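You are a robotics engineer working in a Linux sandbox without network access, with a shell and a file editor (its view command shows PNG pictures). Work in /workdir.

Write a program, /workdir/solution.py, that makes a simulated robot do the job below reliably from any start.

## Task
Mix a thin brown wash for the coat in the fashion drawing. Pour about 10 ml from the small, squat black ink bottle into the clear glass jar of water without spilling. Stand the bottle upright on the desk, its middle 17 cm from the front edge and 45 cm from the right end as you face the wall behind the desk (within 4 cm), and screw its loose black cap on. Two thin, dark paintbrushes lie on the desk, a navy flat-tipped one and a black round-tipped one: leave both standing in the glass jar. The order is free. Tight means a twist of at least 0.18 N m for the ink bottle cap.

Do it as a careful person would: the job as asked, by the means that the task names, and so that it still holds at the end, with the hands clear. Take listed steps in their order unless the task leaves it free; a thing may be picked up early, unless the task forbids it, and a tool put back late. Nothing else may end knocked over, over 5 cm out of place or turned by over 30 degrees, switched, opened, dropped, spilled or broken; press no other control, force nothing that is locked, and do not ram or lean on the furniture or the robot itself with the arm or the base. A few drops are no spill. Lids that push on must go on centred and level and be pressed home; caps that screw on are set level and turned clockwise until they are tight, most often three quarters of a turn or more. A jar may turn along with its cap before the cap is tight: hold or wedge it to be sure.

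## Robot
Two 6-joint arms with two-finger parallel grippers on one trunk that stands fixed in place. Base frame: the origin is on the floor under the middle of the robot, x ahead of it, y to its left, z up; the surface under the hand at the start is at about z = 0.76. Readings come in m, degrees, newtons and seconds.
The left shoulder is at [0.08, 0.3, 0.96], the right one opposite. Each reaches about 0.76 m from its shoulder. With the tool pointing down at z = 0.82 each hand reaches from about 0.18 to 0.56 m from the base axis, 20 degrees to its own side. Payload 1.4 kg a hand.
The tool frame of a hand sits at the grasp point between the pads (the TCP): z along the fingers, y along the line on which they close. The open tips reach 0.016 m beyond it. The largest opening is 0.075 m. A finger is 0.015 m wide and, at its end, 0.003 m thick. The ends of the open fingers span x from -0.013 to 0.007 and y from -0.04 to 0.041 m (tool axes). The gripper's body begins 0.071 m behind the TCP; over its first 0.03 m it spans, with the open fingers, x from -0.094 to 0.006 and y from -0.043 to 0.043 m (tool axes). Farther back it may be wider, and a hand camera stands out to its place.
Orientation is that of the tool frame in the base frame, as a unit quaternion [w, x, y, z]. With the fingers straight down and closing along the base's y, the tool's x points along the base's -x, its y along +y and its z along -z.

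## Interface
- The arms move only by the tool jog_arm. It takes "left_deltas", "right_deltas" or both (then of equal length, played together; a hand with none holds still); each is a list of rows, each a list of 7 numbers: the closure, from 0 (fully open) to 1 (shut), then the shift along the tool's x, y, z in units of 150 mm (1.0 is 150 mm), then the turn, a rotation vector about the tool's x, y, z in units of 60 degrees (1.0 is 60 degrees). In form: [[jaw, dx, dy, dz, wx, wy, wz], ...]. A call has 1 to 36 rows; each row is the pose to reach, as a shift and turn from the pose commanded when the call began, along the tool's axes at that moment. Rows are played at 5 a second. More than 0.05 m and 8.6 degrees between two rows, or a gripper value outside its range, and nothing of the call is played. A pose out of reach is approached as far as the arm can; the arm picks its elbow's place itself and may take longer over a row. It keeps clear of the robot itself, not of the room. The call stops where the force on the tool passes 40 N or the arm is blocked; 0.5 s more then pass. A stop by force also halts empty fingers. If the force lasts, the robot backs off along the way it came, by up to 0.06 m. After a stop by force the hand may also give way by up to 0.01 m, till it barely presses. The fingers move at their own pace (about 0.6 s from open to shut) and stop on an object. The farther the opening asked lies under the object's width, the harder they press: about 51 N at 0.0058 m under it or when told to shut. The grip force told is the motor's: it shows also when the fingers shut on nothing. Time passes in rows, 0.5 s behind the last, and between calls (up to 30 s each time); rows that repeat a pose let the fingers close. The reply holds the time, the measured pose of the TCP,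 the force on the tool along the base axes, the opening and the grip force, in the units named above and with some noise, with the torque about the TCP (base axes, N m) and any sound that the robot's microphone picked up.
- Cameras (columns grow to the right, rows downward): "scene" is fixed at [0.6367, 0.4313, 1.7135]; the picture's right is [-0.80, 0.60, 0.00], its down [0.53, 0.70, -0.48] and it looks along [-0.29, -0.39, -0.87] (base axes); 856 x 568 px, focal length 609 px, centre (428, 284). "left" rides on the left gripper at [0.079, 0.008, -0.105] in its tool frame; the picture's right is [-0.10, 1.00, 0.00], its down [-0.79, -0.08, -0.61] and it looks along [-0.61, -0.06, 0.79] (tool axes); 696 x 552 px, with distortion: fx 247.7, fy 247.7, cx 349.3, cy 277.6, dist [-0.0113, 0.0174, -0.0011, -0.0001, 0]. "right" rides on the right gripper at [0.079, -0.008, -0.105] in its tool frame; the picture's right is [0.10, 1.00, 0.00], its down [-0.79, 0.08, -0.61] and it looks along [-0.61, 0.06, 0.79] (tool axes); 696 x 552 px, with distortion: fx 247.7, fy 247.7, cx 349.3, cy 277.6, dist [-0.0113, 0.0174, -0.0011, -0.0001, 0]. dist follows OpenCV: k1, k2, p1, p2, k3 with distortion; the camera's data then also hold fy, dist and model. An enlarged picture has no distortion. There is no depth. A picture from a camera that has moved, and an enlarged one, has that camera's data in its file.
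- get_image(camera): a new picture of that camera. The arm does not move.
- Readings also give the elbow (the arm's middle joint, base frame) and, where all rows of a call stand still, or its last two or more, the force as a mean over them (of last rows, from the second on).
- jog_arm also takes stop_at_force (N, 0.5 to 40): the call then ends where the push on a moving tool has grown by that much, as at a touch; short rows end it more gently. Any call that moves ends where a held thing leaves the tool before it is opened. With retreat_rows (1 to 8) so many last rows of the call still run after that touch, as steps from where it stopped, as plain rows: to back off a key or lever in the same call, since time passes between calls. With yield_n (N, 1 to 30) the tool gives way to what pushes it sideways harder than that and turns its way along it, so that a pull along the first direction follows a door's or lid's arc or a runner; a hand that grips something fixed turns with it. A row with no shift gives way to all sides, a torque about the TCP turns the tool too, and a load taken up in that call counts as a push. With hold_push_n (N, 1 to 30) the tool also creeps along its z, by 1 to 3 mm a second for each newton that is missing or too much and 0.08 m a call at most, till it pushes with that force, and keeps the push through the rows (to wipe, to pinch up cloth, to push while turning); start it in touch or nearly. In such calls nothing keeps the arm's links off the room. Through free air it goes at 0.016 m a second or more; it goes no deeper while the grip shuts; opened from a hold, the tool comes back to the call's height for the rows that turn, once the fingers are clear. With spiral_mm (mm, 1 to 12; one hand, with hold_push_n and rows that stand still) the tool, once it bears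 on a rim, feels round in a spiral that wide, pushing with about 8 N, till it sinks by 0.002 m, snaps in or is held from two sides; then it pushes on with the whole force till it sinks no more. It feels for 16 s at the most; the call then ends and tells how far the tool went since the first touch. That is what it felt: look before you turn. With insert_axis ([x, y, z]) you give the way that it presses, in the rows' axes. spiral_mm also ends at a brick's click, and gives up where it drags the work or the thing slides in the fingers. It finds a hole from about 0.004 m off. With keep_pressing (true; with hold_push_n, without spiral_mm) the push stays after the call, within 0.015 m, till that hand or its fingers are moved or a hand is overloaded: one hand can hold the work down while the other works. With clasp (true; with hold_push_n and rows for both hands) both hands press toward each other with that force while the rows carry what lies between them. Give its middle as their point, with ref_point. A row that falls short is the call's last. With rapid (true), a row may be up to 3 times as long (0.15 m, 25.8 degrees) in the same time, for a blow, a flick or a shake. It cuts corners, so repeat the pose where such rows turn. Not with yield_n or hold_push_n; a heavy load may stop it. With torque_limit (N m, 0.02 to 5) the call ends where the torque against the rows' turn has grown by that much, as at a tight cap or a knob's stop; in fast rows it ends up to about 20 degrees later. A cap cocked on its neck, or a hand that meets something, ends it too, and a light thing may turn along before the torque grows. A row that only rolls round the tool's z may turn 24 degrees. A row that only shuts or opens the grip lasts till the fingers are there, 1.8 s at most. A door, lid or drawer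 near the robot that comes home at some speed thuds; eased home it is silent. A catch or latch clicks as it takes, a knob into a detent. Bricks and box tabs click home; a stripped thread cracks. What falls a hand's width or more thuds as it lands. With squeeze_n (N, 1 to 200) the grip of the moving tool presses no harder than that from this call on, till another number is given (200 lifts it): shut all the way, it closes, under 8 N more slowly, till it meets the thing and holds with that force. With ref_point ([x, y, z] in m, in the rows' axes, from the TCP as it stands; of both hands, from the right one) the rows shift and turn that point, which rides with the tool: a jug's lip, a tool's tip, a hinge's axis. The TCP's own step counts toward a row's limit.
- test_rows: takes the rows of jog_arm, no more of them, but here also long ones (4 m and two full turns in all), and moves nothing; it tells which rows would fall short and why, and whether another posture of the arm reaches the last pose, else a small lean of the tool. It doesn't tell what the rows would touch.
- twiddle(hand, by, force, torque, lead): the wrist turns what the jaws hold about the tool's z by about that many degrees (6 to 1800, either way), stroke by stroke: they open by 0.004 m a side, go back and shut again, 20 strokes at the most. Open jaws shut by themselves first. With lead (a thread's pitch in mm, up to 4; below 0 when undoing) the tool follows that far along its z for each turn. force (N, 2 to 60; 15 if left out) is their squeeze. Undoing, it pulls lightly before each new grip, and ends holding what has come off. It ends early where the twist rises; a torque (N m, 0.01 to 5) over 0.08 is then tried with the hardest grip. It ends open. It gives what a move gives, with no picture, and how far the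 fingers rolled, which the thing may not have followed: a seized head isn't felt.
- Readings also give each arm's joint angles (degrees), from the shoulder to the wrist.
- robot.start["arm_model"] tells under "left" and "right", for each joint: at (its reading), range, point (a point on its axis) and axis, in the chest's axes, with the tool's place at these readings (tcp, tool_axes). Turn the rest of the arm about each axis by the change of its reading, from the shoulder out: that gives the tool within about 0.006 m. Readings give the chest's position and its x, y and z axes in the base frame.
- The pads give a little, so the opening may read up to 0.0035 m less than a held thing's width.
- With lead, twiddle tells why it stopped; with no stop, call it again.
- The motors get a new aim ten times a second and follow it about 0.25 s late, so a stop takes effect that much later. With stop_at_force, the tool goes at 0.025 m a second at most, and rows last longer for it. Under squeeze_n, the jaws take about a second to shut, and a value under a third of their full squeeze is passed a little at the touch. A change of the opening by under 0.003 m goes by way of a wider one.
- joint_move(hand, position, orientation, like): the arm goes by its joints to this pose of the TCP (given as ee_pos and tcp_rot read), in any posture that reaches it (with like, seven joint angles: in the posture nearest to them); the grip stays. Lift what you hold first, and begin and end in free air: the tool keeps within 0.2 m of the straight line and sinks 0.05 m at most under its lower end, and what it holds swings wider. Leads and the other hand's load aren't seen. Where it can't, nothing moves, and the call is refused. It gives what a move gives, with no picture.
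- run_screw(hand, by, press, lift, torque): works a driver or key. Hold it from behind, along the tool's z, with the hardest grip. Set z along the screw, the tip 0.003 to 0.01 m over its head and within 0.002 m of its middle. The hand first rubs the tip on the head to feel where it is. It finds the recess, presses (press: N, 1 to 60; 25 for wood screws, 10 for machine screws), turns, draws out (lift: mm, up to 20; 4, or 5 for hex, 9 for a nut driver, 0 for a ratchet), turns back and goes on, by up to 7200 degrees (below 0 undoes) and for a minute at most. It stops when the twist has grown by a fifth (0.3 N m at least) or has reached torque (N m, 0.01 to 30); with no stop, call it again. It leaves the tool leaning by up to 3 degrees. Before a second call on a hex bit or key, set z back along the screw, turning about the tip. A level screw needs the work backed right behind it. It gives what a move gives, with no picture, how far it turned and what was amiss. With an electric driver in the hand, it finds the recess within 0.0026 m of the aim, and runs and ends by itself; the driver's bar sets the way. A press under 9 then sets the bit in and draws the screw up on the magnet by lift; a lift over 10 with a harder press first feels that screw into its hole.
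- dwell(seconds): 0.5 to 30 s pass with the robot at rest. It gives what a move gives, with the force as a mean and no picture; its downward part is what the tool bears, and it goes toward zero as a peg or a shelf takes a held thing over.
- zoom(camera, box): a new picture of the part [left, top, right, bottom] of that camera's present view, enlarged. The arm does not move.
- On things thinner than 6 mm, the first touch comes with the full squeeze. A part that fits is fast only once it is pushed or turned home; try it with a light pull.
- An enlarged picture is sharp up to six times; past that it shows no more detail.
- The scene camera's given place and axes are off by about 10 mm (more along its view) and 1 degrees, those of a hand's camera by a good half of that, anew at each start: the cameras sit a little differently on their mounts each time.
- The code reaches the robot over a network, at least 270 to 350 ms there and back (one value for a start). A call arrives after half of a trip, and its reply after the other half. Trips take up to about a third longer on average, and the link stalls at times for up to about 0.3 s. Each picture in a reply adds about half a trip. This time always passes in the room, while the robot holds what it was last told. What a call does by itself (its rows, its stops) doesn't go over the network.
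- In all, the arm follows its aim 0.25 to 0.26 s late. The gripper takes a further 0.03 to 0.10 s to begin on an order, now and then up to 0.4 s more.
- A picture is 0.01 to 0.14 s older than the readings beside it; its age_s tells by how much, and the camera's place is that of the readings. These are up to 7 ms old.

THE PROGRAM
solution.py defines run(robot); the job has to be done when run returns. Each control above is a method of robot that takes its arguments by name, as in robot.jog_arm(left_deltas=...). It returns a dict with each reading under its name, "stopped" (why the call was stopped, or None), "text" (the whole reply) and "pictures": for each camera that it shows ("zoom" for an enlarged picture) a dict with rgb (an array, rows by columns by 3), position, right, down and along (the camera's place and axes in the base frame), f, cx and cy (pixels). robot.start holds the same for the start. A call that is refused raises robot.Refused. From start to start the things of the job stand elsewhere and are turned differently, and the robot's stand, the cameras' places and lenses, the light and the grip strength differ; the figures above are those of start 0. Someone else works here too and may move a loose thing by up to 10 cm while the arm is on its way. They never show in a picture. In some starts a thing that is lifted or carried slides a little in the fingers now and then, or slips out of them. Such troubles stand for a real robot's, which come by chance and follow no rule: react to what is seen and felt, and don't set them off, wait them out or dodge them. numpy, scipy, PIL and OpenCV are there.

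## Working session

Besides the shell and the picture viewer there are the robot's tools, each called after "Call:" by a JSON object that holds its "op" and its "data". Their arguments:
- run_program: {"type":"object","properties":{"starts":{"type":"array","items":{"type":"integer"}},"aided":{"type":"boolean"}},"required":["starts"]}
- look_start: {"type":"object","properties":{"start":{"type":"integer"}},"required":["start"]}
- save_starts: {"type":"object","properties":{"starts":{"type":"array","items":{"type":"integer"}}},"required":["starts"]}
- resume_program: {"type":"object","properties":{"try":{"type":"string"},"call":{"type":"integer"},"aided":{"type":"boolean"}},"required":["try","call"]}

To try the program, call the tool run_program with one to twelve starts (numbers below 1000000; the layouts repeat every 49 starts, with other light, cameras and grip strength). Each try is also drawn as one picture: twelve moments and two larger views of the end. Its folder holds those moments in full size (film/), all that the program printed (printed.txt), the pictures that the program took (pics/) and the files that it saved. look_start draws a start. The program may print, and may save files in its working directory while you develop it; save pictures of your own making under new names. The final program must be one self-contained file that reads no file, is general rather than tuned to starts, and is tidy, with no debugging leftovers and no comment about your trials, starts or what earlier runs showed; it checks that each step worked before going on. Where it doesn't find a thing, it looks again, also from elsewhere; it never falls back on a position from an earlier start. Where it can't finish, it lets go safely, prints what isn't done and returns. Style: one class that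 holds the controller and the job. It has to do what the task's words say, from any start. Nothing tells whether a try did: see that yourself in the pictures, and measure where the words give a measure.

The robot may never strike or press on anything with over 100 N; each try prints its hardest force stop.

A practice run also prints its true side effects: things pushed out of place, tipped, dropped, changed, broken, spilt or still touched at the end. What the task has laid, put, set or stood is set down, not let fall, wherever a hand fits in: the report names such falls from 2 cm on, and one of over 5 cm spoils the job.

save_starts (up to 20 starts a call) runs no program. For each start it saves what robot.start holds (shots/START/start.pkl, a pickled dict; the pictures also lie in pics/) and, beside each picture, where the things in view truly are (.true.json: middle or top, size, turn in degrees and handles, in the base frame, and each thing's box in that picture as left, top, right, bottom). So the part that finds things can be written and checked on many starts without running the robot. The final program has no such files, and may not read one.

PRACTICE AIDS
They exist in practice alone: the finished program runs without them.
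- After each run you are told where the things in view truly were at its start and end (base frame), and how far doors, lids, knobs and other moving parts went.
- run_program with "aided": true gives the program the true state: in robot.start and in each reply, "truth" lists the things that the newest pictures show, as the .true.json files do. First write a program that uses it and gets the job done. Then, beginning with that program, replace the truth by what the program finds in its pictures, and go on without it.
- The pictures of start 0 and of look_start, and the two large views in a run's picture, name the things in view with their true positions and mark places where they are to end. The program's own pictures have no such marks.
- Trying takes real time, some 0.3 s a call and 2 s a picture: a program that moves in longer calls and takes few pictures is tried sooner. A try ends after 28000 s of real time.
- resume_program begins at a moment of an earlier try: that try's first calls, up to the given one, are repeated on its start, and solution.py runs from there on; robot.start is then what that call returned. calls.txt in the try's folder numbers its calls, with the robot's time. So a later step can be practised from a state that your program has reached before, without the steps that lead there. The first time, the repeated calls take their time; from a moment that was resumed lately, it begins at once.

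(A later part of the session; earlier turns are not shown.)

View /workdir/view/a.png

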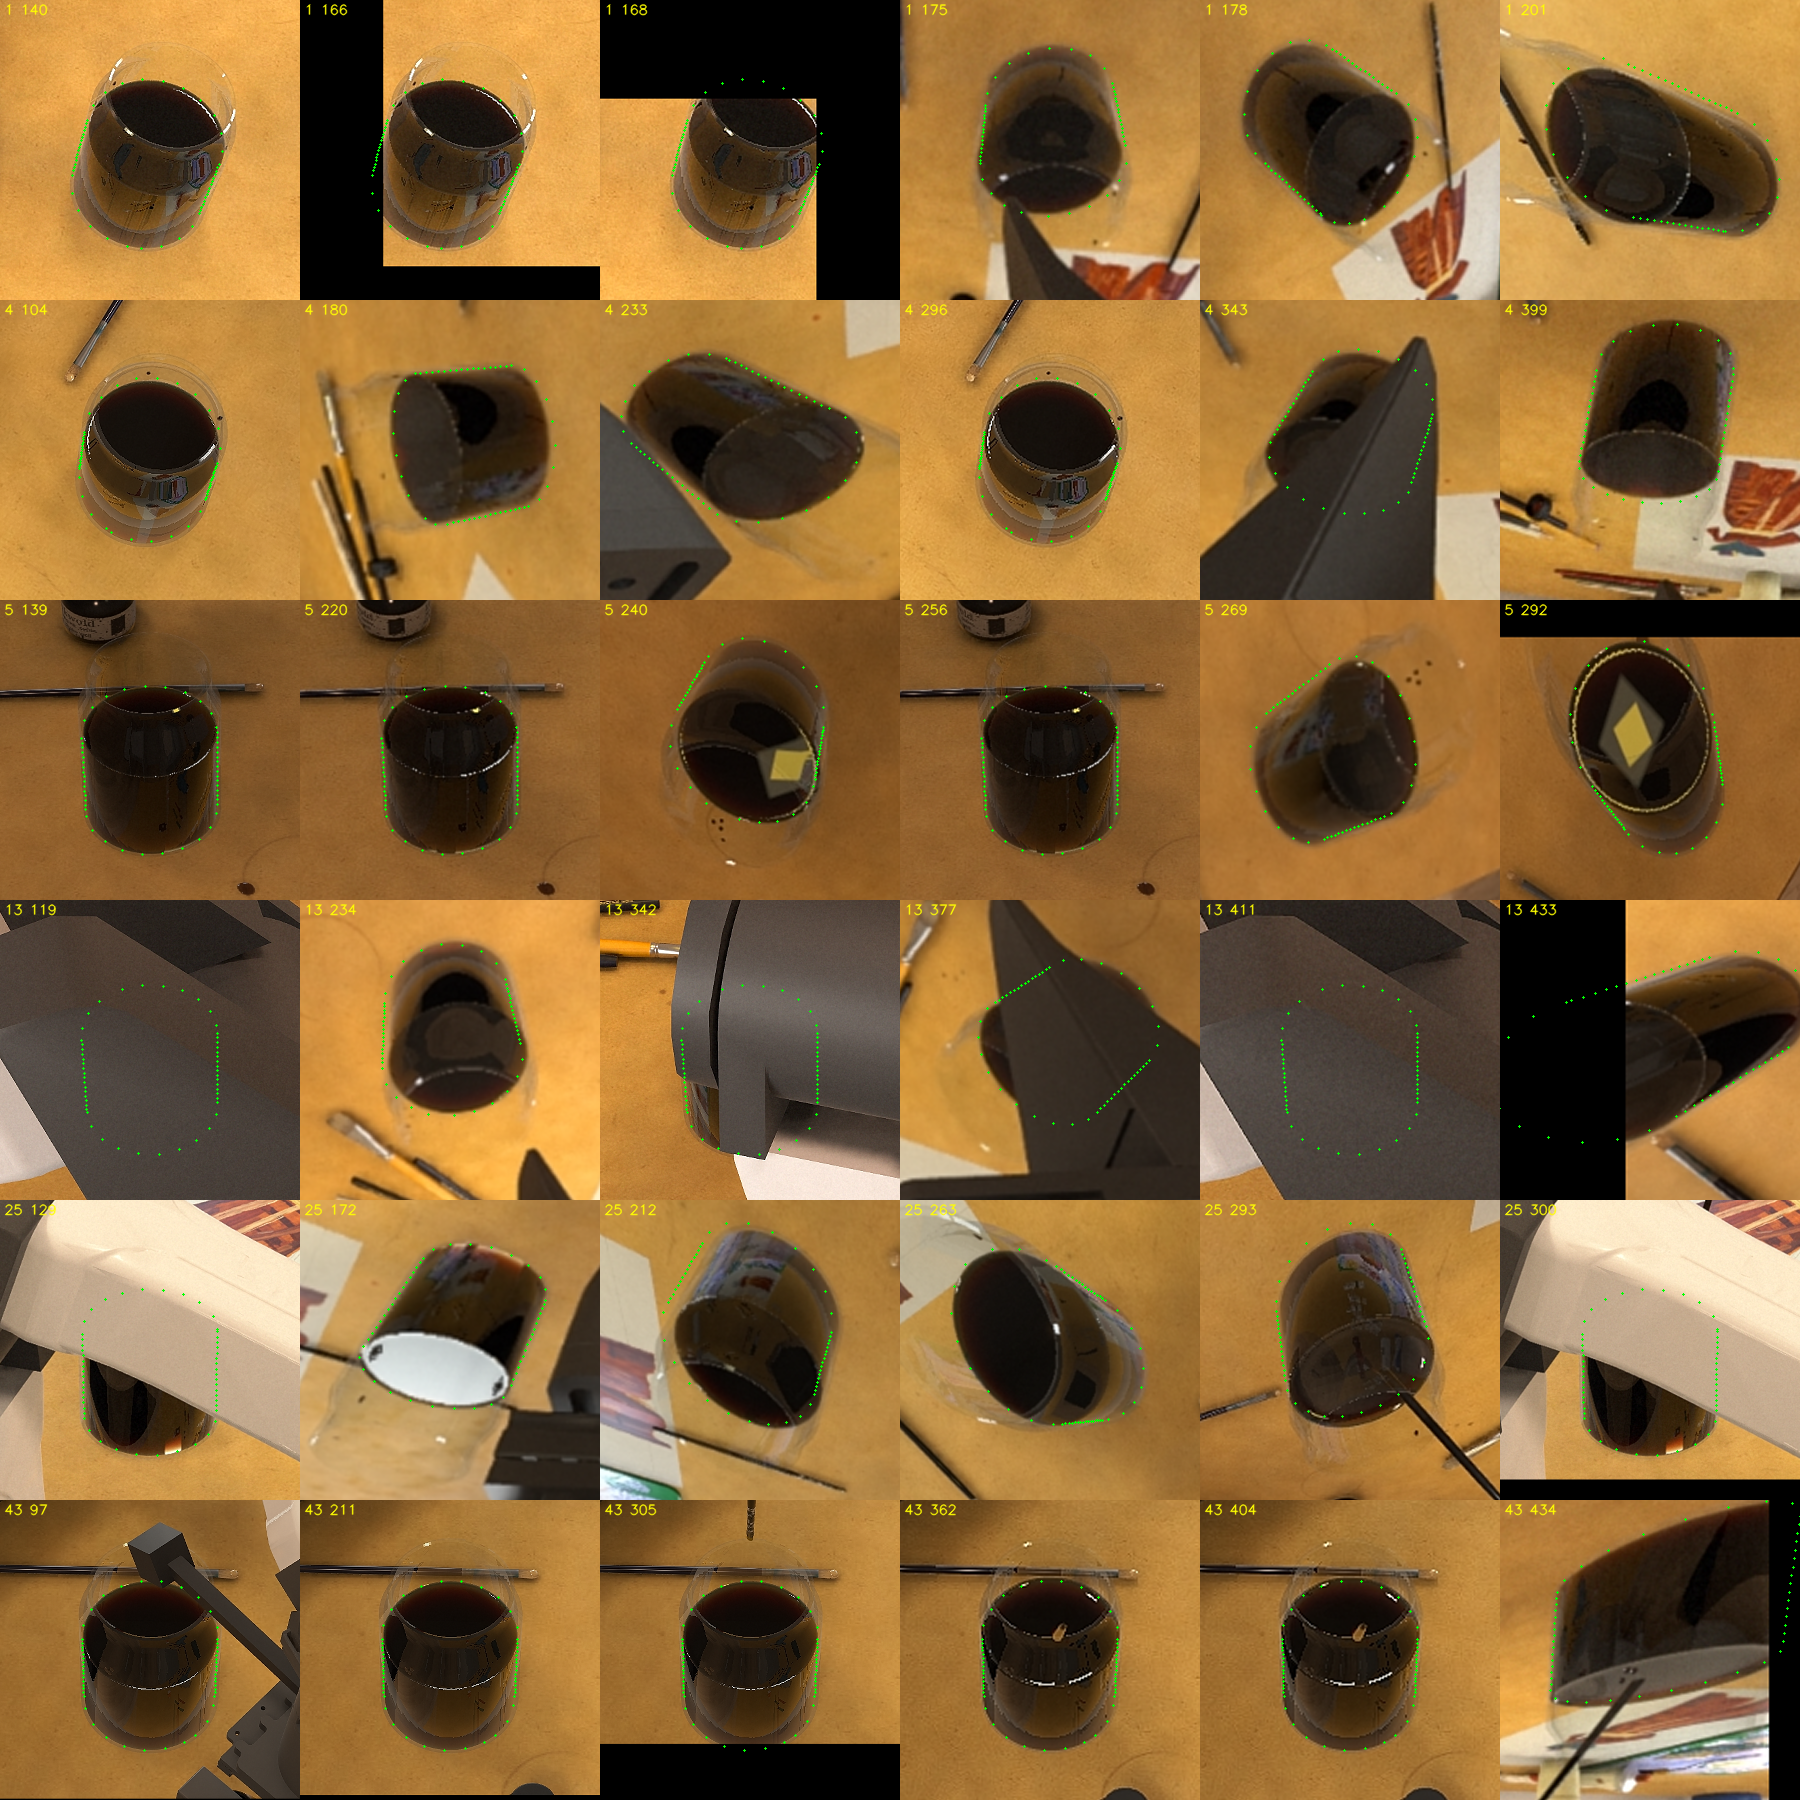

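```bash
cd /workdir && ls && ls src dev && wc -l src/* && cat src/10_head* src/20_geom*
```

```text
__pycache__
dev
pics
runs
shots
solution.py
src
start0
view
dev:
build.sh
core.py
devbase.py
e1.py
e2.py
e3.py
e4.py
e5.py
e6.py
e7.py
e8.py
ed.py
empty.py
exp2.py
exp3.py
full.py
kin.py
ld.py
mk.sh
mock.py
mont.py
py
reg.py
summ.py
summ2.py
t.py
t10.py
t11.py
t12.py
t13.py
t14.py
t15.py
t16.py
t17.py
t18.py
t19.py
t2.py
t20.py
t21.py
t22.py
t23.py
t24.py
t25.py
t26.py
t27.py
t28.py
t3.py
t4.py
t5.py
t6.py
t7.py
t8.py
t9.py
util.py
variants.txt
views.py

src:
10_head.py
20_geom.py
30_vision.py
40_find.py
42_things.py
50_control.py
60_survey.py
70_handle.py
80_job.py
90_run.py
    75 src/10_head.py
   237 src/20_geom.py
   186 src/30_vision.py
    38 src/40_find.py
   262 src/42_things.py
   311 src/50_control.py
   212 src/60_survey.py
   327 src/70_handle.py
   494 src/80_job.py
     4 src/90_run.py
  2146 total
"""Mix an ink wash: pour the ink, cap the bottle and stand it at its place, stand two brushes in the jar.

The arms' readings are off by degrees, so the job begins with a survey: the hand cameras are located against
the grain of the desk as the scene camera sees it, which calibrates all cameras and both arms in one frame.
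Lengths are in metres, angles in degrees, poses are 4 x 4 matrices in the base frame.
"""
from itertools import islice, product
from types import SimpleNamespace

import cv2
import numpy as np
from scipy import ndimage
from scipy.optimize import least_squares
from scipy.spatial.distance import cdist
from scipy.spatial.transform import Rotation

EX, EY, EZ = np.eye(3)
DESK = 0.76

# The robot.
SIDE = {'left': 1, 'right': -1}
OTHER = {'left': 'right', 'right': 'left'}
LINKS = (((0.02, 0, 0), EY), ((0, 0, 0.264), EY), ((-0.06, 0, 0.245), EY), ((0, 0, 0.074), EX), ((0, 0, 0.1663), EZ))
JOINT_AXES = (2, 1, 1, 1, 0, 2)
TCP_OFFSET = 0.044
LIMITS = np.array([[-120, 120], [-88, 118], [20, 175], [-88, 88], [-88, 88], [-118, 118]], float)
FRICTION = np.array([0.15, 0.6, 0.43, 0.32, 0.28, 0.3])      # how far a joint rests short of its aim
STIFFNESS = np.radians([80, 80, 80, 10, 10, 10])             # N m per degree
SAG = np.array([0, 0.07, 0.05, 0.5, 0.3, 0])                 # unread bending per N m of gravity
PLAY = np.array([0, 0.05, 0.0, 0.12, 0.04, 0])               # unread play that gravity takes up
MASSES = ((1, (0, 0, 0.13), 1.2), (2, (-0.05, 0, 0.125), 0.8), (3, (0, 0, 0.05), 0.4), (4, (0, 0, 0.03), 0.35),
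          (5, (0, 0, -0.09), 0.6))
OPEN = 0.075
TIP, PAD = 0.016, np.array([-0.002, 0, 0.007])                # the fingers' end, and the middle of their pads
FINGER_TIPS = np.array([[0.006, -0.039, 0.0155], [0.006, 0.039, 0.0155]])
# Usual errors of an arm: joint zeros, turn and shift of its camera, turn and shift of its foot (degrees, mm).
ERROR_MEAN = np.r_[0, -0.1, -0.2, np.zeros(10), -0.9, 0, 0, 0, -2.5]
ERROR_SPREAD = np.r_[0.35, 0.35, 0.55, 2.8, 2, 2, 0.5, 0.5, 0.5, 5, 5, 9, 0.2, 0.3, 0.2, 12, 2, 3]
SLACK = 0.14                                                 # unread play of the first joint

# The room: boxes in the desk's frame that the arms keep out of (lamps, tall things at the back, wall, trolley).
KEEP_OUT = (((0.24, 0.1, 1.215), (2, 0.53, 3)), ((0.24, 1.5, 1.1), (2, 3, 3)), ((0.52, -2, 0), (2, 3, DESK + 0.11)),
            ((0.39, -2, 0), (2, 0.35, DESK + 0.07)), ((0.64, -2, 0), (2, 3, 3)), ((0.1, -2, 0), (2, -0.03, DESK + 0.12)))

# The things. Turned shapes are (radius, height) from the bottom up; the bottle's is its black part above the label.
BOTTLE = np.array([(0, 24), (22.7, 24), (22.7, 27), (21.5, 30), (18.5, 33.5), (14, 36.3), (10.5, 37.5), (10.5, 48),
                   (0, 48)]) / 1000
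CAPPED = np.r_[BOTTLE[:6], np.array([(13.3, 36.6), (13.3, 49.3), (12.6, 50), (0, 50)]) / 1000]
CAP = np.array([(0, 0), (12.6, 0), (13.3, 0.7), (13.3, 12), (0, 12)]) / 1000
JAR_RADIUS, JAR_HEIGHT, JAR_MOUTH, JAR_FLOOR, WATER_RADIUS = 0.04, 0.108, 0.031, 0.007, 0.0375
# From the tip of the bristles: where the ferrule begins, where the dark handle begins and ends, the whole length.
BRUSHES = {'black brush': (0.012, 0.043, 0.16, 0.16), 'navy brush': (0.01, 0.045, 0.192, 0.201)}
BRUSH_RADIUS = 0.0023
BOTTLE_WIDTH, BOTTLE_HEIGHT, CAPPED_HEIGHT, LIP = 0.0454, 0.048, 0.05, np.array([-0.0095, 0, 0.048])
CAP_WIDTH, CAP_HEIGHT, BITE = 0.0266, 0.012, 0.0105          # the fingers reach so far down the cap's side
POSTS = {'jar': (0.042, DESK + 0.11), 'bottle': (0.024, DESK + 0.051), 'cap': (0.014, DESK + 0.012)}
WIDTHS = {'bottle': BOTTLE_WIDTH, 'cap': CAP_WIDTH, **{name: 2 * BRUSH_RADIUS for name in BRUSHES}}
SQUEEZES = {'bottle': 55, 'cap': 45, **dict.fromkeys(BRUSHES, 35)}
WEIGHTS = {'bottle': 0.9}
CLEARANCE = 0.017                                            # the fingers open by so much more than a thing's width
# Balls (place along the thing's axis, radius) that cover a thing in the hand.
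COVERS = {'bottle': np.array([(0.022, 0.032)]), 'cap': np.array([(0.006, 0.015)]),
          **{name: np.c_[np.linspace(0, sizes[3], 15), np.full(15, 0.004)] for name, sizes in BRUSHES.items()}}
HIGH_FLOOR, LOW_FLOOR = DESK + 0.13, DESK + 0.008    # how low the arms go before and after the things are known

# The job.
GOAL = np.array([0.17, 0.45, DESK])                  # the bottle's place in the desk's frame
POUR_TILT = 90.5                                     # at which about 10 ml have left the bottle
OVERHANG = -0.003                                     # the lip passes the jar's middle, as ink creeps back under it
TIGHT = 0.35                                         # N m, with a margin for the wrist's friction
THREAD = 400                                         # more than the cap turns from the neck to its seat
DRAG = 0.08                                          # how far a cap out of reach is drawn at a time
STROKE = 14                                          # how far the cap can be turned either way beside a second hand
HEADINGS = np.arange(-180, 180, 15.0)
PATIENCE = 2800                                      # seconds after which nothing is tried anew


# ---------------------------------------------------------------- geometry

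def unit(v):
    v = np.asarray(v, float)
    return v / np.linalg.norm(v, axis=-1, keepdims=True)


def rot(axis, angle):
    """Rotation matrices about one axis, for any array of angles."""
    k = np.cross(np.eye(3), unit(axis))
    a = np.radians(np.asarray(angle, float))[..., None, None]
    return np.eye(3) + np.sin(a) * k + (1 - np.cos(a)) * (k @ k)


def turn_of(R):
    return np.degrees(Rotation.from_matrix(R).as_rotvec())


def turned(vector):
    return Rotation.from_rotvec(np.radians(vector)).as_matrix()


def pose(R=np.eye(3), p=np.zeros(3)):
    R, p = np.asarray(R, float), np.asarray(p, float)
    T = np.zeros(np.broadcast_shapes(R.shape[:-2], p.shape[:-1]) + (4, 4))
    T[..., :3, :3], T[..., :3, 3], T[..., 3, 3] = R, p, 1
    return T


def inv(T):
    Rt = np.swapaxes(T[..., :3, :3], -1, -2)
    return pose(Rt, -(Rt @ T[..., :3, 3:])[..., 0])


def apply(T, points):
    """Carries a point, or rows of points, by one pose or by many."""
    points = np.asarray(points, float)
    if points.ndim == 1:
        return T[..., :3, :3] @ points + T[..., :3, 3]
    return points @ np.swapaxes(T[..., :3, :3], -1, -2) + T[..., None, :3, 3]


def shifted(T, step):
    return pose(p=step) @ T


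def pivot(R, point):
    return pose(p=point) @ pose(R) @ pose(p=-np.asarray(point, float))


def between(A, B, n):
    """n + 1 poses from A to B, on a straight line."""
    t = np.linspace(0, 1, n + 1)[:, None]
    return pose(turned(t * turn_of(B[:3, :3] @ A[:3, :3].T)) @ A[:3, :3], A[:3, 3] + t * (B[:3, 3] - A[:3, 3]))


def leaning(heading, lean):
    """Tool axes with the fingers down, closing level, and leaning toward a heading, the camera behind them."""
    return rot(EZ, heading) @ rot(EY, 180 - np.asarray(lean, float))


def heading_of(v):
    return np.degrees(np.arctan2(v[..., 1], v[..., 0]))


def wrap(angle):
    return (angle + 180) % 360 - 180


def grid(*axes):
    return [a.ravel() for a in np.meshgrid(*axes, indexing='ij')]


def on_desk(xy, height=0.0):
    xy = np.asarray(xy, float)[..., :2]
    return np.concatenate([xy, np.full(xy.shape[:-1] + (1,), DESK + height)], -1)


# ---------------------------------------------------------------- the arms

def shoulder(hand):
    return np.array([0.06, 0.3 * SIDE[hand], 0.96])


def chain(hand, q):
    """The frames of the six joints and of the TCP."""
    q = np.asarray(q, float)
    frames = [pose(rot(EZ, q[..., 0]), shoulder(hand))]
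    for j, (offset, axis) in enumerate(LINKS):
        frames.append(frames[-1] @ pose(rot(axis, q[..., j + 1]), offset))
    return frames + [frames[-1] @ pose(p=TCP_OFFSET * EX)]


def forward(hand, q):
    return chain(hand, q)[-1]


def inverse(hand, T):
    """Joint angles, elbow up, for poses of the TCP; NaN where the arm is too short."""
    R = T[..., :3, :3]
    w = T[..., :3, 3] - TCP_OFFSET * R[..., 0] - LINKS[4][0][2] * R[..., 2] - shoulder(hand)
    q1 = heading_of(w)
    L = rot(EZ, -q1) @ R
    q5 = -np.degrees(np.arcsin(np.clip(L[..., 1, 2], -1, 1)))
    pitch = np.arctan2(L[..., 0, 2], L[..., 2, 2])
    q6 = heading_of((rot(EX, -q5) @ rot(EY, -np.degrees(pitch)) @ L)[..., 0])
    r = np.hypot(w[..., 0], w[..., 1]) - LINKS[0][0][0] - LINKS[3][0][2] * np.sin(pitch)
    h = w[..., 2] - LINKS[3][0][2] * np.cos(pitch)
    a, b = LINKS[1][0][2], np.linalg.norm(LINKS[2][0])
    c = (r * r + h * h - a * a - b * b) / (2 * a * b)
    bend = np.arccos(np.where(np.abs(c) <= 1, c, np.nan))
    q2 = np.degrees(np.arctan2(r, h) - np.arctan2(b * np.sin(bend), a + b * c))
    q3 = np.degrees(bend + np.arctan2(-LINKS[2][0][0], LINKS[2][0][2]))
    return np.stack([q1, q2, q3, wrap(np.degrees(pitch) - q2 - q3), q5, q6], -1)


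def joint_room(q):
    """Degrees left to the nearest joint end."""
    return np.nan_to_num(np.minimum(q - LIMITS[:, 0], LIMITS[:, 1] - q).min(-1), nan=-99)


def sag(hand, q):
    """The bending under the arm's own weight that the joint readings miss."""
    frames = chain(hand, q)
    torque = np.zeros(np.shape(q))
    for link, centre, mass in MASSES:
        point = apply(frames[link], centre)
        for j in range(1, link + 1):
            moment = np.cross(point - frames[j][..., :3, 3], -9.81 * mass * EZ)
            torque[..., j] += (moment * frames[j][..., :3, JOINT_AXES[j]]).sum(-1)
    return SAG * torque + PLAY * np.tanh(torque / 0.02)


def bending(hand, q):
    """How far each joint must be led for the TCP to press down with one newton."""
    frames = chain(hand, q)
    return np.stack([(np.cross(frames[-1][..., :3, 3] - frame[..., :3, 3], -EZ) * frame[..., :3, axis]).sum(-1)
                     for frame, axis in zip(frames, JOINT_AXES)], -1) / STIFFNESS


def camera_mount(hand):
    along = unit([-0.6096, -0.0597 * SIDE[hand], 0.7905])
    right = np.array([-0.0975 * SIDE[hand], 0.9952, 0])
    right = unit(right - along * (along @ right))
    return pose(np.c_[right, np.cross(along, right), along], (0.0793, 0.0078 * SIDE[hand], -0.105))


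def finger_points(opening):
    """Points all over the two wedge-shaped fingers, in the tool frame."""
    points = []
    for z in (0.016, 0.009, 0.0, -0.01, -0.024, -0.038, -0.054):
        back = np.interp(z, (-0.054, -0.038, 0.016), (-0.096, -0.058, -0.007))
        thick = np.interp(z, (-0.052, -0.01, 0.016), (0.027, 0.0065, 0.003))
        for x in np.linspace(back, 0.006, 2 + int((0.006 - back) / 0.016)):
            points += [(x, s * (opening / 2 + t), z) for s in (-1, 1) for t in (0, thick)]
    return np.array(points)


def hand_balls(hand, opening):
    """The hand as balls (x, y, z, radius) in the tool frame: fingers, body, motor and camera."""
    fingers = finger_points(opening)
    balls = [(x, y, -0.077, 0.013) for x in np.linspace(-0.088, -0.003, 5) for y in np.linspace(-0.034, 0.034, 4)]
    balls += [(x, s * (opening / 2 + 0.02), -0.063, 0.01) for x in np.linspace(-0.09, 0, 5) for s in (-1, 1)]
    balls += [(-0.044, 0, z, 0.032) for z in (-0.11, -0.135, -0.16)] + [(-0.084, 0, -0.098, 0.018)]
    balls += [(x, 0.004 * SIDE[hand], -0.124, 0.009) for x in np.linspace(-0.005, 0.065, 6)]
    balls += [(0.0865, (0.008 + y) * SIDE[hand], -0.123, 0.0165) for y in (-0.005, 0.005)]
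    return np.r_[np.c_[fingers, np.zeros(len(fingers))], balls]


ARM_BALLS = ((4, (-0.035, 0, 0), 0.04), (4, (-0.072, 0, 0), 0.04), (3, (0, 0, 0), 0.05), (3, (0, 0, 0.035), 0.045),
             (2, (-0.06, 0, 0.19), 0.04), (2, (-0.06, 0, 0.14), 0.04), (2, (-0.06, 0, 0.09), 0.042),
             (2, (-0.05, 0, 0.04), 0.05), (2, (0, 0, 0), 0.055))


def post_distance(points, centre, radius, top):
    """Distance to an upright cylinder that stands on the desk."""
    out = np.hypot(points[..., 0] - centre[0], points[..., 1] - centre[1]) - radius
    up = points[..., 2] - top
    return np.hypot(np.maximum(out, 0), np.maximum(up, 0)) + np.minimum(np.maximum(out, up), 0)


def box_distance(points, low, high):
    d = np.maximum(np.asarray(low) - points, points - np.asarray(high))
    return np.linalg.norm(np.maximum(d, 0), axis=-1) + np.minimum(d.max(-1), 0)


def cap_at(top, heading=0.0):
    """The frame of a cap with its opening down."""
    return pose(leaning(heading, 0), top)


def placings(spots):
    """The motions that carry a thing from the origin to each spot, turned by each of the headings."""
    return pose(rot(EZ, HEADINGS), spots[:, None] * (1, 1, 0)).reshape(-1, 4, 4)


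def pinches(point, R):
    """Tool poses with these axes that put the fingers' lowest corners on either side of a point."""
    corner = np.clip(-4 * R[..., 2, :1], -1, 1) * 0.006 * EX + TIP * EZ
    return pose(R, point - (R @ corner[..., None])[..., 0])


def between_pads(T):
    """A turned thing's pose in the tool frame, once the pads have centred it and set it across their line."""
    z = unit(T[:3, 2] * (1, 0, 1))
    return pose(np.c_[np.cross(EY, z), EY, z], T[:3, 3] * (1, 0, 1))


def tilt_of(T):
    """How far a frame's z is off the vertical, up or down."""
    return np.degrees(np.arccos(np.minimum(np.abs(T[..., 2, 2]), 1)))


def backed(T, back, up=0.0):
    """A tool pose drawn back along its fingers, and raised."""
    return shifted(T @ pose(p=-back * EZ), up * EZ)


def around(point, radius):
    return point + radius * np.r_[np.eye(3), -np.eye(3)]


def hover(T):
    """Where a hand waits before it closes in on the desk."""
    return backed(T, 0.04, 0.02)


def lifted(T):
    """Where a hand is with a thing just off the desk."""
    return backed(T, 0.016, 0.016)


def aside(T):
    """Where a leaning hand waits to slide in level with the desk."""
    return shifted(T, 0.012 * EZ - 0.075 * unit(T[..., :3, 2] * (1, 1, 0)))
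```

```bash
cd /workdir && cat src/30_vision* src/40_find*
```

```text
# ---------------------------------------------------------------- pictures

def make_view(picture, T=None):
    """A picture with its lens and pose, and with its colours sorted."""
    if T is None:
        u, _, v = np.linalg.svd(np.c_[picture['right'], picture['down'], picture['along']])
        T = pose(u @ v, picture['position'])
    rgb = np.asarray(picture['rgb'])
    log = np.log(cv2.GaussianBlur(rgb.astype(np.float32), (0, 0), 0.8) + 4)
    red, yellow = log[..., 0] - log[..., 1], log[..., 1] - log[..., 2]
    desk = (red > 0.1) & (red < 0.56) & (yellow > 0.54) & (log[..., 0] > 4.1)
    grey = rgb.astype(np.float32) @ np.float32([0.35, 0.5, 0.15]) + 5
    bright = grey / desk_level(grey, desk, np.percentile(grey, 70))
    pale = 1 - yellow / desk_level(yellow, desk, 0.75)
    return SimpleNamespace(
        rgb=rgb, T=T, f=picture['f'], centre=np.array([picture['cx'], picture['cy']]) - 0.5,
        dist=np.asarray(picture.get('dist', np.zeros(5)), float), hand=None, clear=np.ones(rgb.shape[:2], bool),
        desk=desk, light=np.log(grey), bright=bright, dark=np.clip((0.8 - bright) / 0.5, 0, 1), red=red,
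        pale=pale, watery=np.clip(pale / 0.24, 0, 1) * np.clip((0.8 - pale) / 0.15, 0, 1) * (bright > 0.5))


def desk_level(image, desk, default):
    """The value that an image has on the bare desk around each pixel."""
    usual = np.median(image[desk]) if desk.mean() > 0.01 else default
    mask = desk.astype(np.float32)
    total, count = (cv2.GaussianBlur(cv2.resize(a, None, fx=0.125, fy=0.125, interpolation=cv2.INTER_AREA), (0, 0), 5)
                    for a in (image * mask, mask))
    return cv2.resize((total + 0.03 * usual) / (count + 0.03), image.shape[::-1])


def project(view, points):
    """Pixels of points in the base frame; far outside the picture for points that it cannot show."""
    X = (np.asarray(points, float) - view.T[:3, 3]) @ view.T[:3, :3]
    z = np.maximum(X[..., 2], 1e-4)
    x, y = X[..., 0] / z, X[..., 1] / z
    r = np.minimum(x * x + y * y, 4.0)
    k1, k2, p1, p2, _ = view.dist
    g = 1 + k1 * r + k2 * r * r
    uv = np.stack([x * g + 2 * p1 * x * y + p2 * (r + 2 * x * x), y * g + p1 * (r + 2 * y * y) + 2 * p2 * x * y], -1)
    return np.where((r < 4.0)[..., None], view.centre + view.f * uv, -9999.0)


def rays(view, uv):
    """Directions, in the camera's frame, through pixels."""
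    n = (np.asarray(uv, float).reshape(-1, 1, 2) - view.centre) / view.f
    n = cv2.undistortPoints(n, np.eye(3), view.dist).reshape(-1, 2)
    return np.c_[n, np.ones(len(n))]


def hit(T, directions, height=0.0):
    """Where a camera's rays meet a level plane."""
    d = directions @ T[:3, :3].T
    return T[:3, 3] + d * ((DESK + height - T[2, 3]) / d[:, 2])[:, None]


def sample(image, uv, outside=0.0):
    """An image's values at pixels of any shape."""
    flat = np.asarray(uv, np.float32).reshape(-1, 2)
    padded = np.zeros((-(-len(flat) // 1024) * 1024, 2), np.float32)
    padded[:len(flat)] = flat
    values = cv2.remap(np.asarray(image, np.float32), padded.reshape(-1, 1024, 2), None, cv2.INTER_LINEAR,
                       borderValue=(outside,) * 4)
    return values.reshape((-1,) + image.shape[2:])[:len(flat)].reshape(uv.shape[:-1] + image.shape[2:])


def make_plan(low, high, step):
    """A top-down grid on the desk's plane."""
    x, y = np.meshgrid(np.arange(low[0], high[0], step), np.arange(low[1], high[1], step), indexing='ij')
    return SimpleNamespace(low=np.array(low[:2], float), step=step, points=on_desk(np.stack([x, y], -1)))


def cells(plan, points):
    """Where points lie in an image on a grid, as its pixels."""
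    return ((points[..., :2] - plan.low) / plan.step)[..., ::-1]


def search_plan(desk, step, near=None, depth=0.54):
    """A grid whose cells are marked where a thing can be within reach, or near a given place."""
    low, high = ((0.0, -0.85), (0.9, 0.85)) if near is None else (near[:2] - 0.24, near[:2] + 0.24)
    plan = make_plan(low, high, step)
    x, y, _ = np.moveaxis(apply(inv(desk), plan.points), -1, 0)
    far = np.min([np.linalg.norm((plan.points - shoulder(hand))[..., :2], axis=-1) for hand in SIDE], axis=0)
    plan.allowed = (x > 0.005) & (x < depth) & (y > 0.02) & (far < 0.82)
    if near is not None:
        plan.allowed &= np.linalg.norm((plan.points - near)[..., :2], axis=-1) < 0.17
    return plan


def footprint(view, points):
    """The size of a pixel on the desk."""
    d = points - view.T[:3, 3]
    far = np.linalg.norm(d, axis=-1)
    return far / view.f * np.maximum(d @ view.T[:3, 2] / far, 0) ** 1.5 / np.sqrt(np.abs(d[..., 2]) / far)


def blur_within(image, mask, sigma):
    mask = mask.astype(np.float32)
    return cv2.GaussianBlur(image * mask, (0, 0), sigma) / np.maximum(cv2.GaussianBlur(mask, (0, 0), sigma), 1e-4)


def grain(view, plan):
    """The fine pattern of the bare desk from above, and where the view shows it."""
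    uv = project(view, plan.points)
    bare = cv2.erode((view.desk & view.clear).astype(np.uint8), np.ones((5, 5), np.uint8))
    mask = (sample(bare, uv) > 0.99) & (footprint(view, plan.points) < 0.003)
    light = sample(view.light, uv)
    pattern = blur_within(light, mask, 0.0012 / plan.step) - blur_within(light, mask, 0.005 / plan.step)
    return np.clip(pattern, -0.025, 0.025) * mask, mask


def match_patches(pattern, mask, reference, half, reach, stride):
    """Pairs of cells at which patches of one pattern recur in another."""
    pairs = []
    filled = cv2.blur(mask.astype(np.float32), (2 * half + 1,) * 2)
    for i, j in zip(*grid(np.arange(half, mask.shape[0] - half, stride), np.arange(half, mask.shape[1] - half, stride))):
        if filled[i, j] < 0.7:
            continue
        i0, j0 = max(i - half - reach, 0), max(j - half - reach, 0)
        window = reference[i0:i + half + reach + 1, j0:j + half + reach + 1]
        if np.count_nonzero(window) < 0.3 * window.size:
            continue
        r = cv2.matchTemplate(window + 1e-4, pattern[i - half:i + half + 1, j - half:j + half + 1], cv2.TM_CCORR_NORMED)
        a, b = np.unravel_index(r.argmax(), r.shape)
        if r[a, b] > 0.3 and 0 < a < r.shape[0] - 1 and 0 < b < r.shape[1] - 1:
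            da = (r[a - 1, b] - r[a + 1, b]) / (2 * (r[a - 1, b] - 2 * r[a, b] + r[a + 1, b]) - 1e-9)
            db = (r[a, b - 1] - r[a, b + 1]) / (2 * (r[a, b - 1] - 2 * r[a, b] + r[a, b + 1]) - 1e-9)
            pairs.append((i, j, i0 + half + a + da, j0 + half + b + db))
    return np.array(pairs).reshape(-1, 4)


def nudged(T, x):
    """A pose turned about its own origin by x[:3] degrees and shifted by x[3:] millimetres."""
    return pose(turned(x[:3]) @ T[:3, :3], T[:3, 3] + np.asarray(x[3:]) / 1000)


def fit_camera(T, directions, points):
    """The camera pose near T whose rays meet the desk at the points, the misses in mm, and the fit's sharpness."""
    for _ in range(4):
        trials = np.array([(hit(nudged(T, x), directions) - points)[:, :2].ravel() * 1000
                           for x in np.r_[np.zeros((1, 6)), 0.01 * np.eye(6)]])
        weight = 1 / np.sqrt(1 + (trials[0] / max(2 * np.median(np.abs(trials[0])), 0.4)) ** 2)
        J = (trials[1:] - trials[0]).T / 0.01 * weight[:, None]
        T = nudged(T, -np.linalg.solve(J.T @ J + 1e-3 * np.eye(6), J.T @ (trials[0] * weight)))
    return T, (hit(T, directions) - points)[:, :2].ravel() * 1000, J.T @ J


def locate(view, plan, reference, rough):
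    """Moves a view to the pose at which it matches the desk's grain; gives the matches, or None."""
    begun = view.T
    stages = ((22, 75, 30, 0.005),) * rough + ((20, 14, 20, 0.002), (16, 4, 14, 0.0012))
    for half, reach, stride, tolerance in stages:
        pairs = match_patches(*grain(view, plan), reference, half, reach, stride)
        seen, true = plan.low + pairs[:, :2] * plan.step, plan.low + pairs[:, 2:] * plan.step
        good = cv2.findHomography(seen, true, cv2.RANSAC, tolerance, maxIters=4000)[1] if len(pairs) >= 10 else None
        if good is None or good.sum() < 9:
            view.T = begun
            return None
        good = good.ravel() > 0
        directions, points = (on_desk(seen[good]) - view.T[:3, 3]) @ view.T[:3, :3], on_desk(true[good])
        view.T, _, sharpness = fit_camera(view.T, directions, points)
    if len(points) < 30:
        view.T = begun
        return None
    keep = np.linspace(0, len(points) - 1, min(len(points), 150)).astype(int)
    spread = np.sqrt(np.diag(np.linalg.inv(sharpness + 1e-3 * np.eye(6)))) * 0.8
    return SimpleNamespace(directions=directions[keep], points=points[keep], spread=spread)


def finger_tips(views, hand):
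    """Rays to the tips of the open fingers, which stay dark while the desk passes behind them."""
    view = SimpleNamespace(**{**vars(views[0]), 'T': camera_mount(hand)})
    light = np.percentile([v.light - np.median(v.light[v.desk]) for v in views], 75, axis=0)
    light = cv2.resize(np.exp(light).astype(np.float32), None, fx=4, fy=4, interpolation=cv2.INTER_CUBIC)
    tips = []
    for u, v in project(view, FINGER_TIPS):
        left, top = int(4 * (u - 45)), int(4 * (v - 45))
        part = light[top:top + 400, left:left + 360]
        dark = part < (np.percentile(part, 3) + np.median(part[:40])) / 2
        labels, count = ndimage.label(dark)
        sizes = ndimage.sum(dark, labels, np.arange(1, count + 1))
        rows, columns = np.nonzero(labels == 1 + np.argmax(sizes))
        near = rows <= rows.min() + 4
        tips.append(((left + columns[near].mean() + 0.5) / 4 - 0.5, (top + rows.min()) / 4 - 0.5))
    return rays(view, tips)


# ---------------------------------------------------------------- finding things

def find_desk(views):
    """The desk's frame (front right corner, x toward the wall, y to the left), and whether the right end was seen."""
    plan = make_plan((-0.5, -1.3), (1.5, 1.0), 0.005)
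    bare, shown = np.zeros(plan.points.shape[:2]), np.zeros(plan.points.shape[:2])
    for view in views:
        uv = project(view, plan.points)
        weight = (footprint(view, plan.points) < 0.008) / (footprint(view, plan.points) + 0.002)
        bare += weight * sample(view.desk, uv)
        shown += weight * sample(view.clear & (view.desk | (view.light > np.median(view.light[view.desk]) - 0.8)), uv)
    desk = ndimage.binary_opening(bare > np.maximum(0.5 * shown, 1), iterations=3)
    labels, count = ndimage.label(desk)
    desk = np.isin(labels, 1 + np.nonzero(ndimage.sum(desk, labels, np.arange(1, count + 1)) > 200)[0])
    beyond = (shown > 1) & (bare < 0.2 * shown)
    rim = plan.points[ndimage.binary_dilation(beyond, iterations=2) & desk & ~ndimage.binary_erosion(desk)][:, :2]
    inside = plan.points[desk][::3, :2]
    if len(inside) < 500:
        raise RuntimeError('the desk is not in view')

    def edge(normal):
        offset = np.percentile(inside @ normal, 0.3)
        along = rim @ normal
        on = np.abs(along - offset) < 0.008
        return on.sum(), np.median(along[on]) - 0.8 * plan.step if on.any() else offset, rim[on]

    def support(angle):
        count, offset, _ = edge(rot(EZ, angle)[:2, 0])
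        return (count + 0.5 * edge(rot(EZ, angle)[:2, 1])[0]) * (offset > 0.05)

    angle = max(np.arange(-62, 62, 0.5), key=support)
    front = edge(rot(EZ, angle)[:2, 0])[2] @ rot(EZ, angle)[:2, :2]
    angle -= np.degrees(np.polyfit(front[:, 1], front[:, 0], 1)[0])
    R = rot(EZ, angle)
    count, right, _ = edge(R[:2, 1])
    return pose(R, R @ (edge(R[:2, 0])[1], right, 0)), count > 20
```

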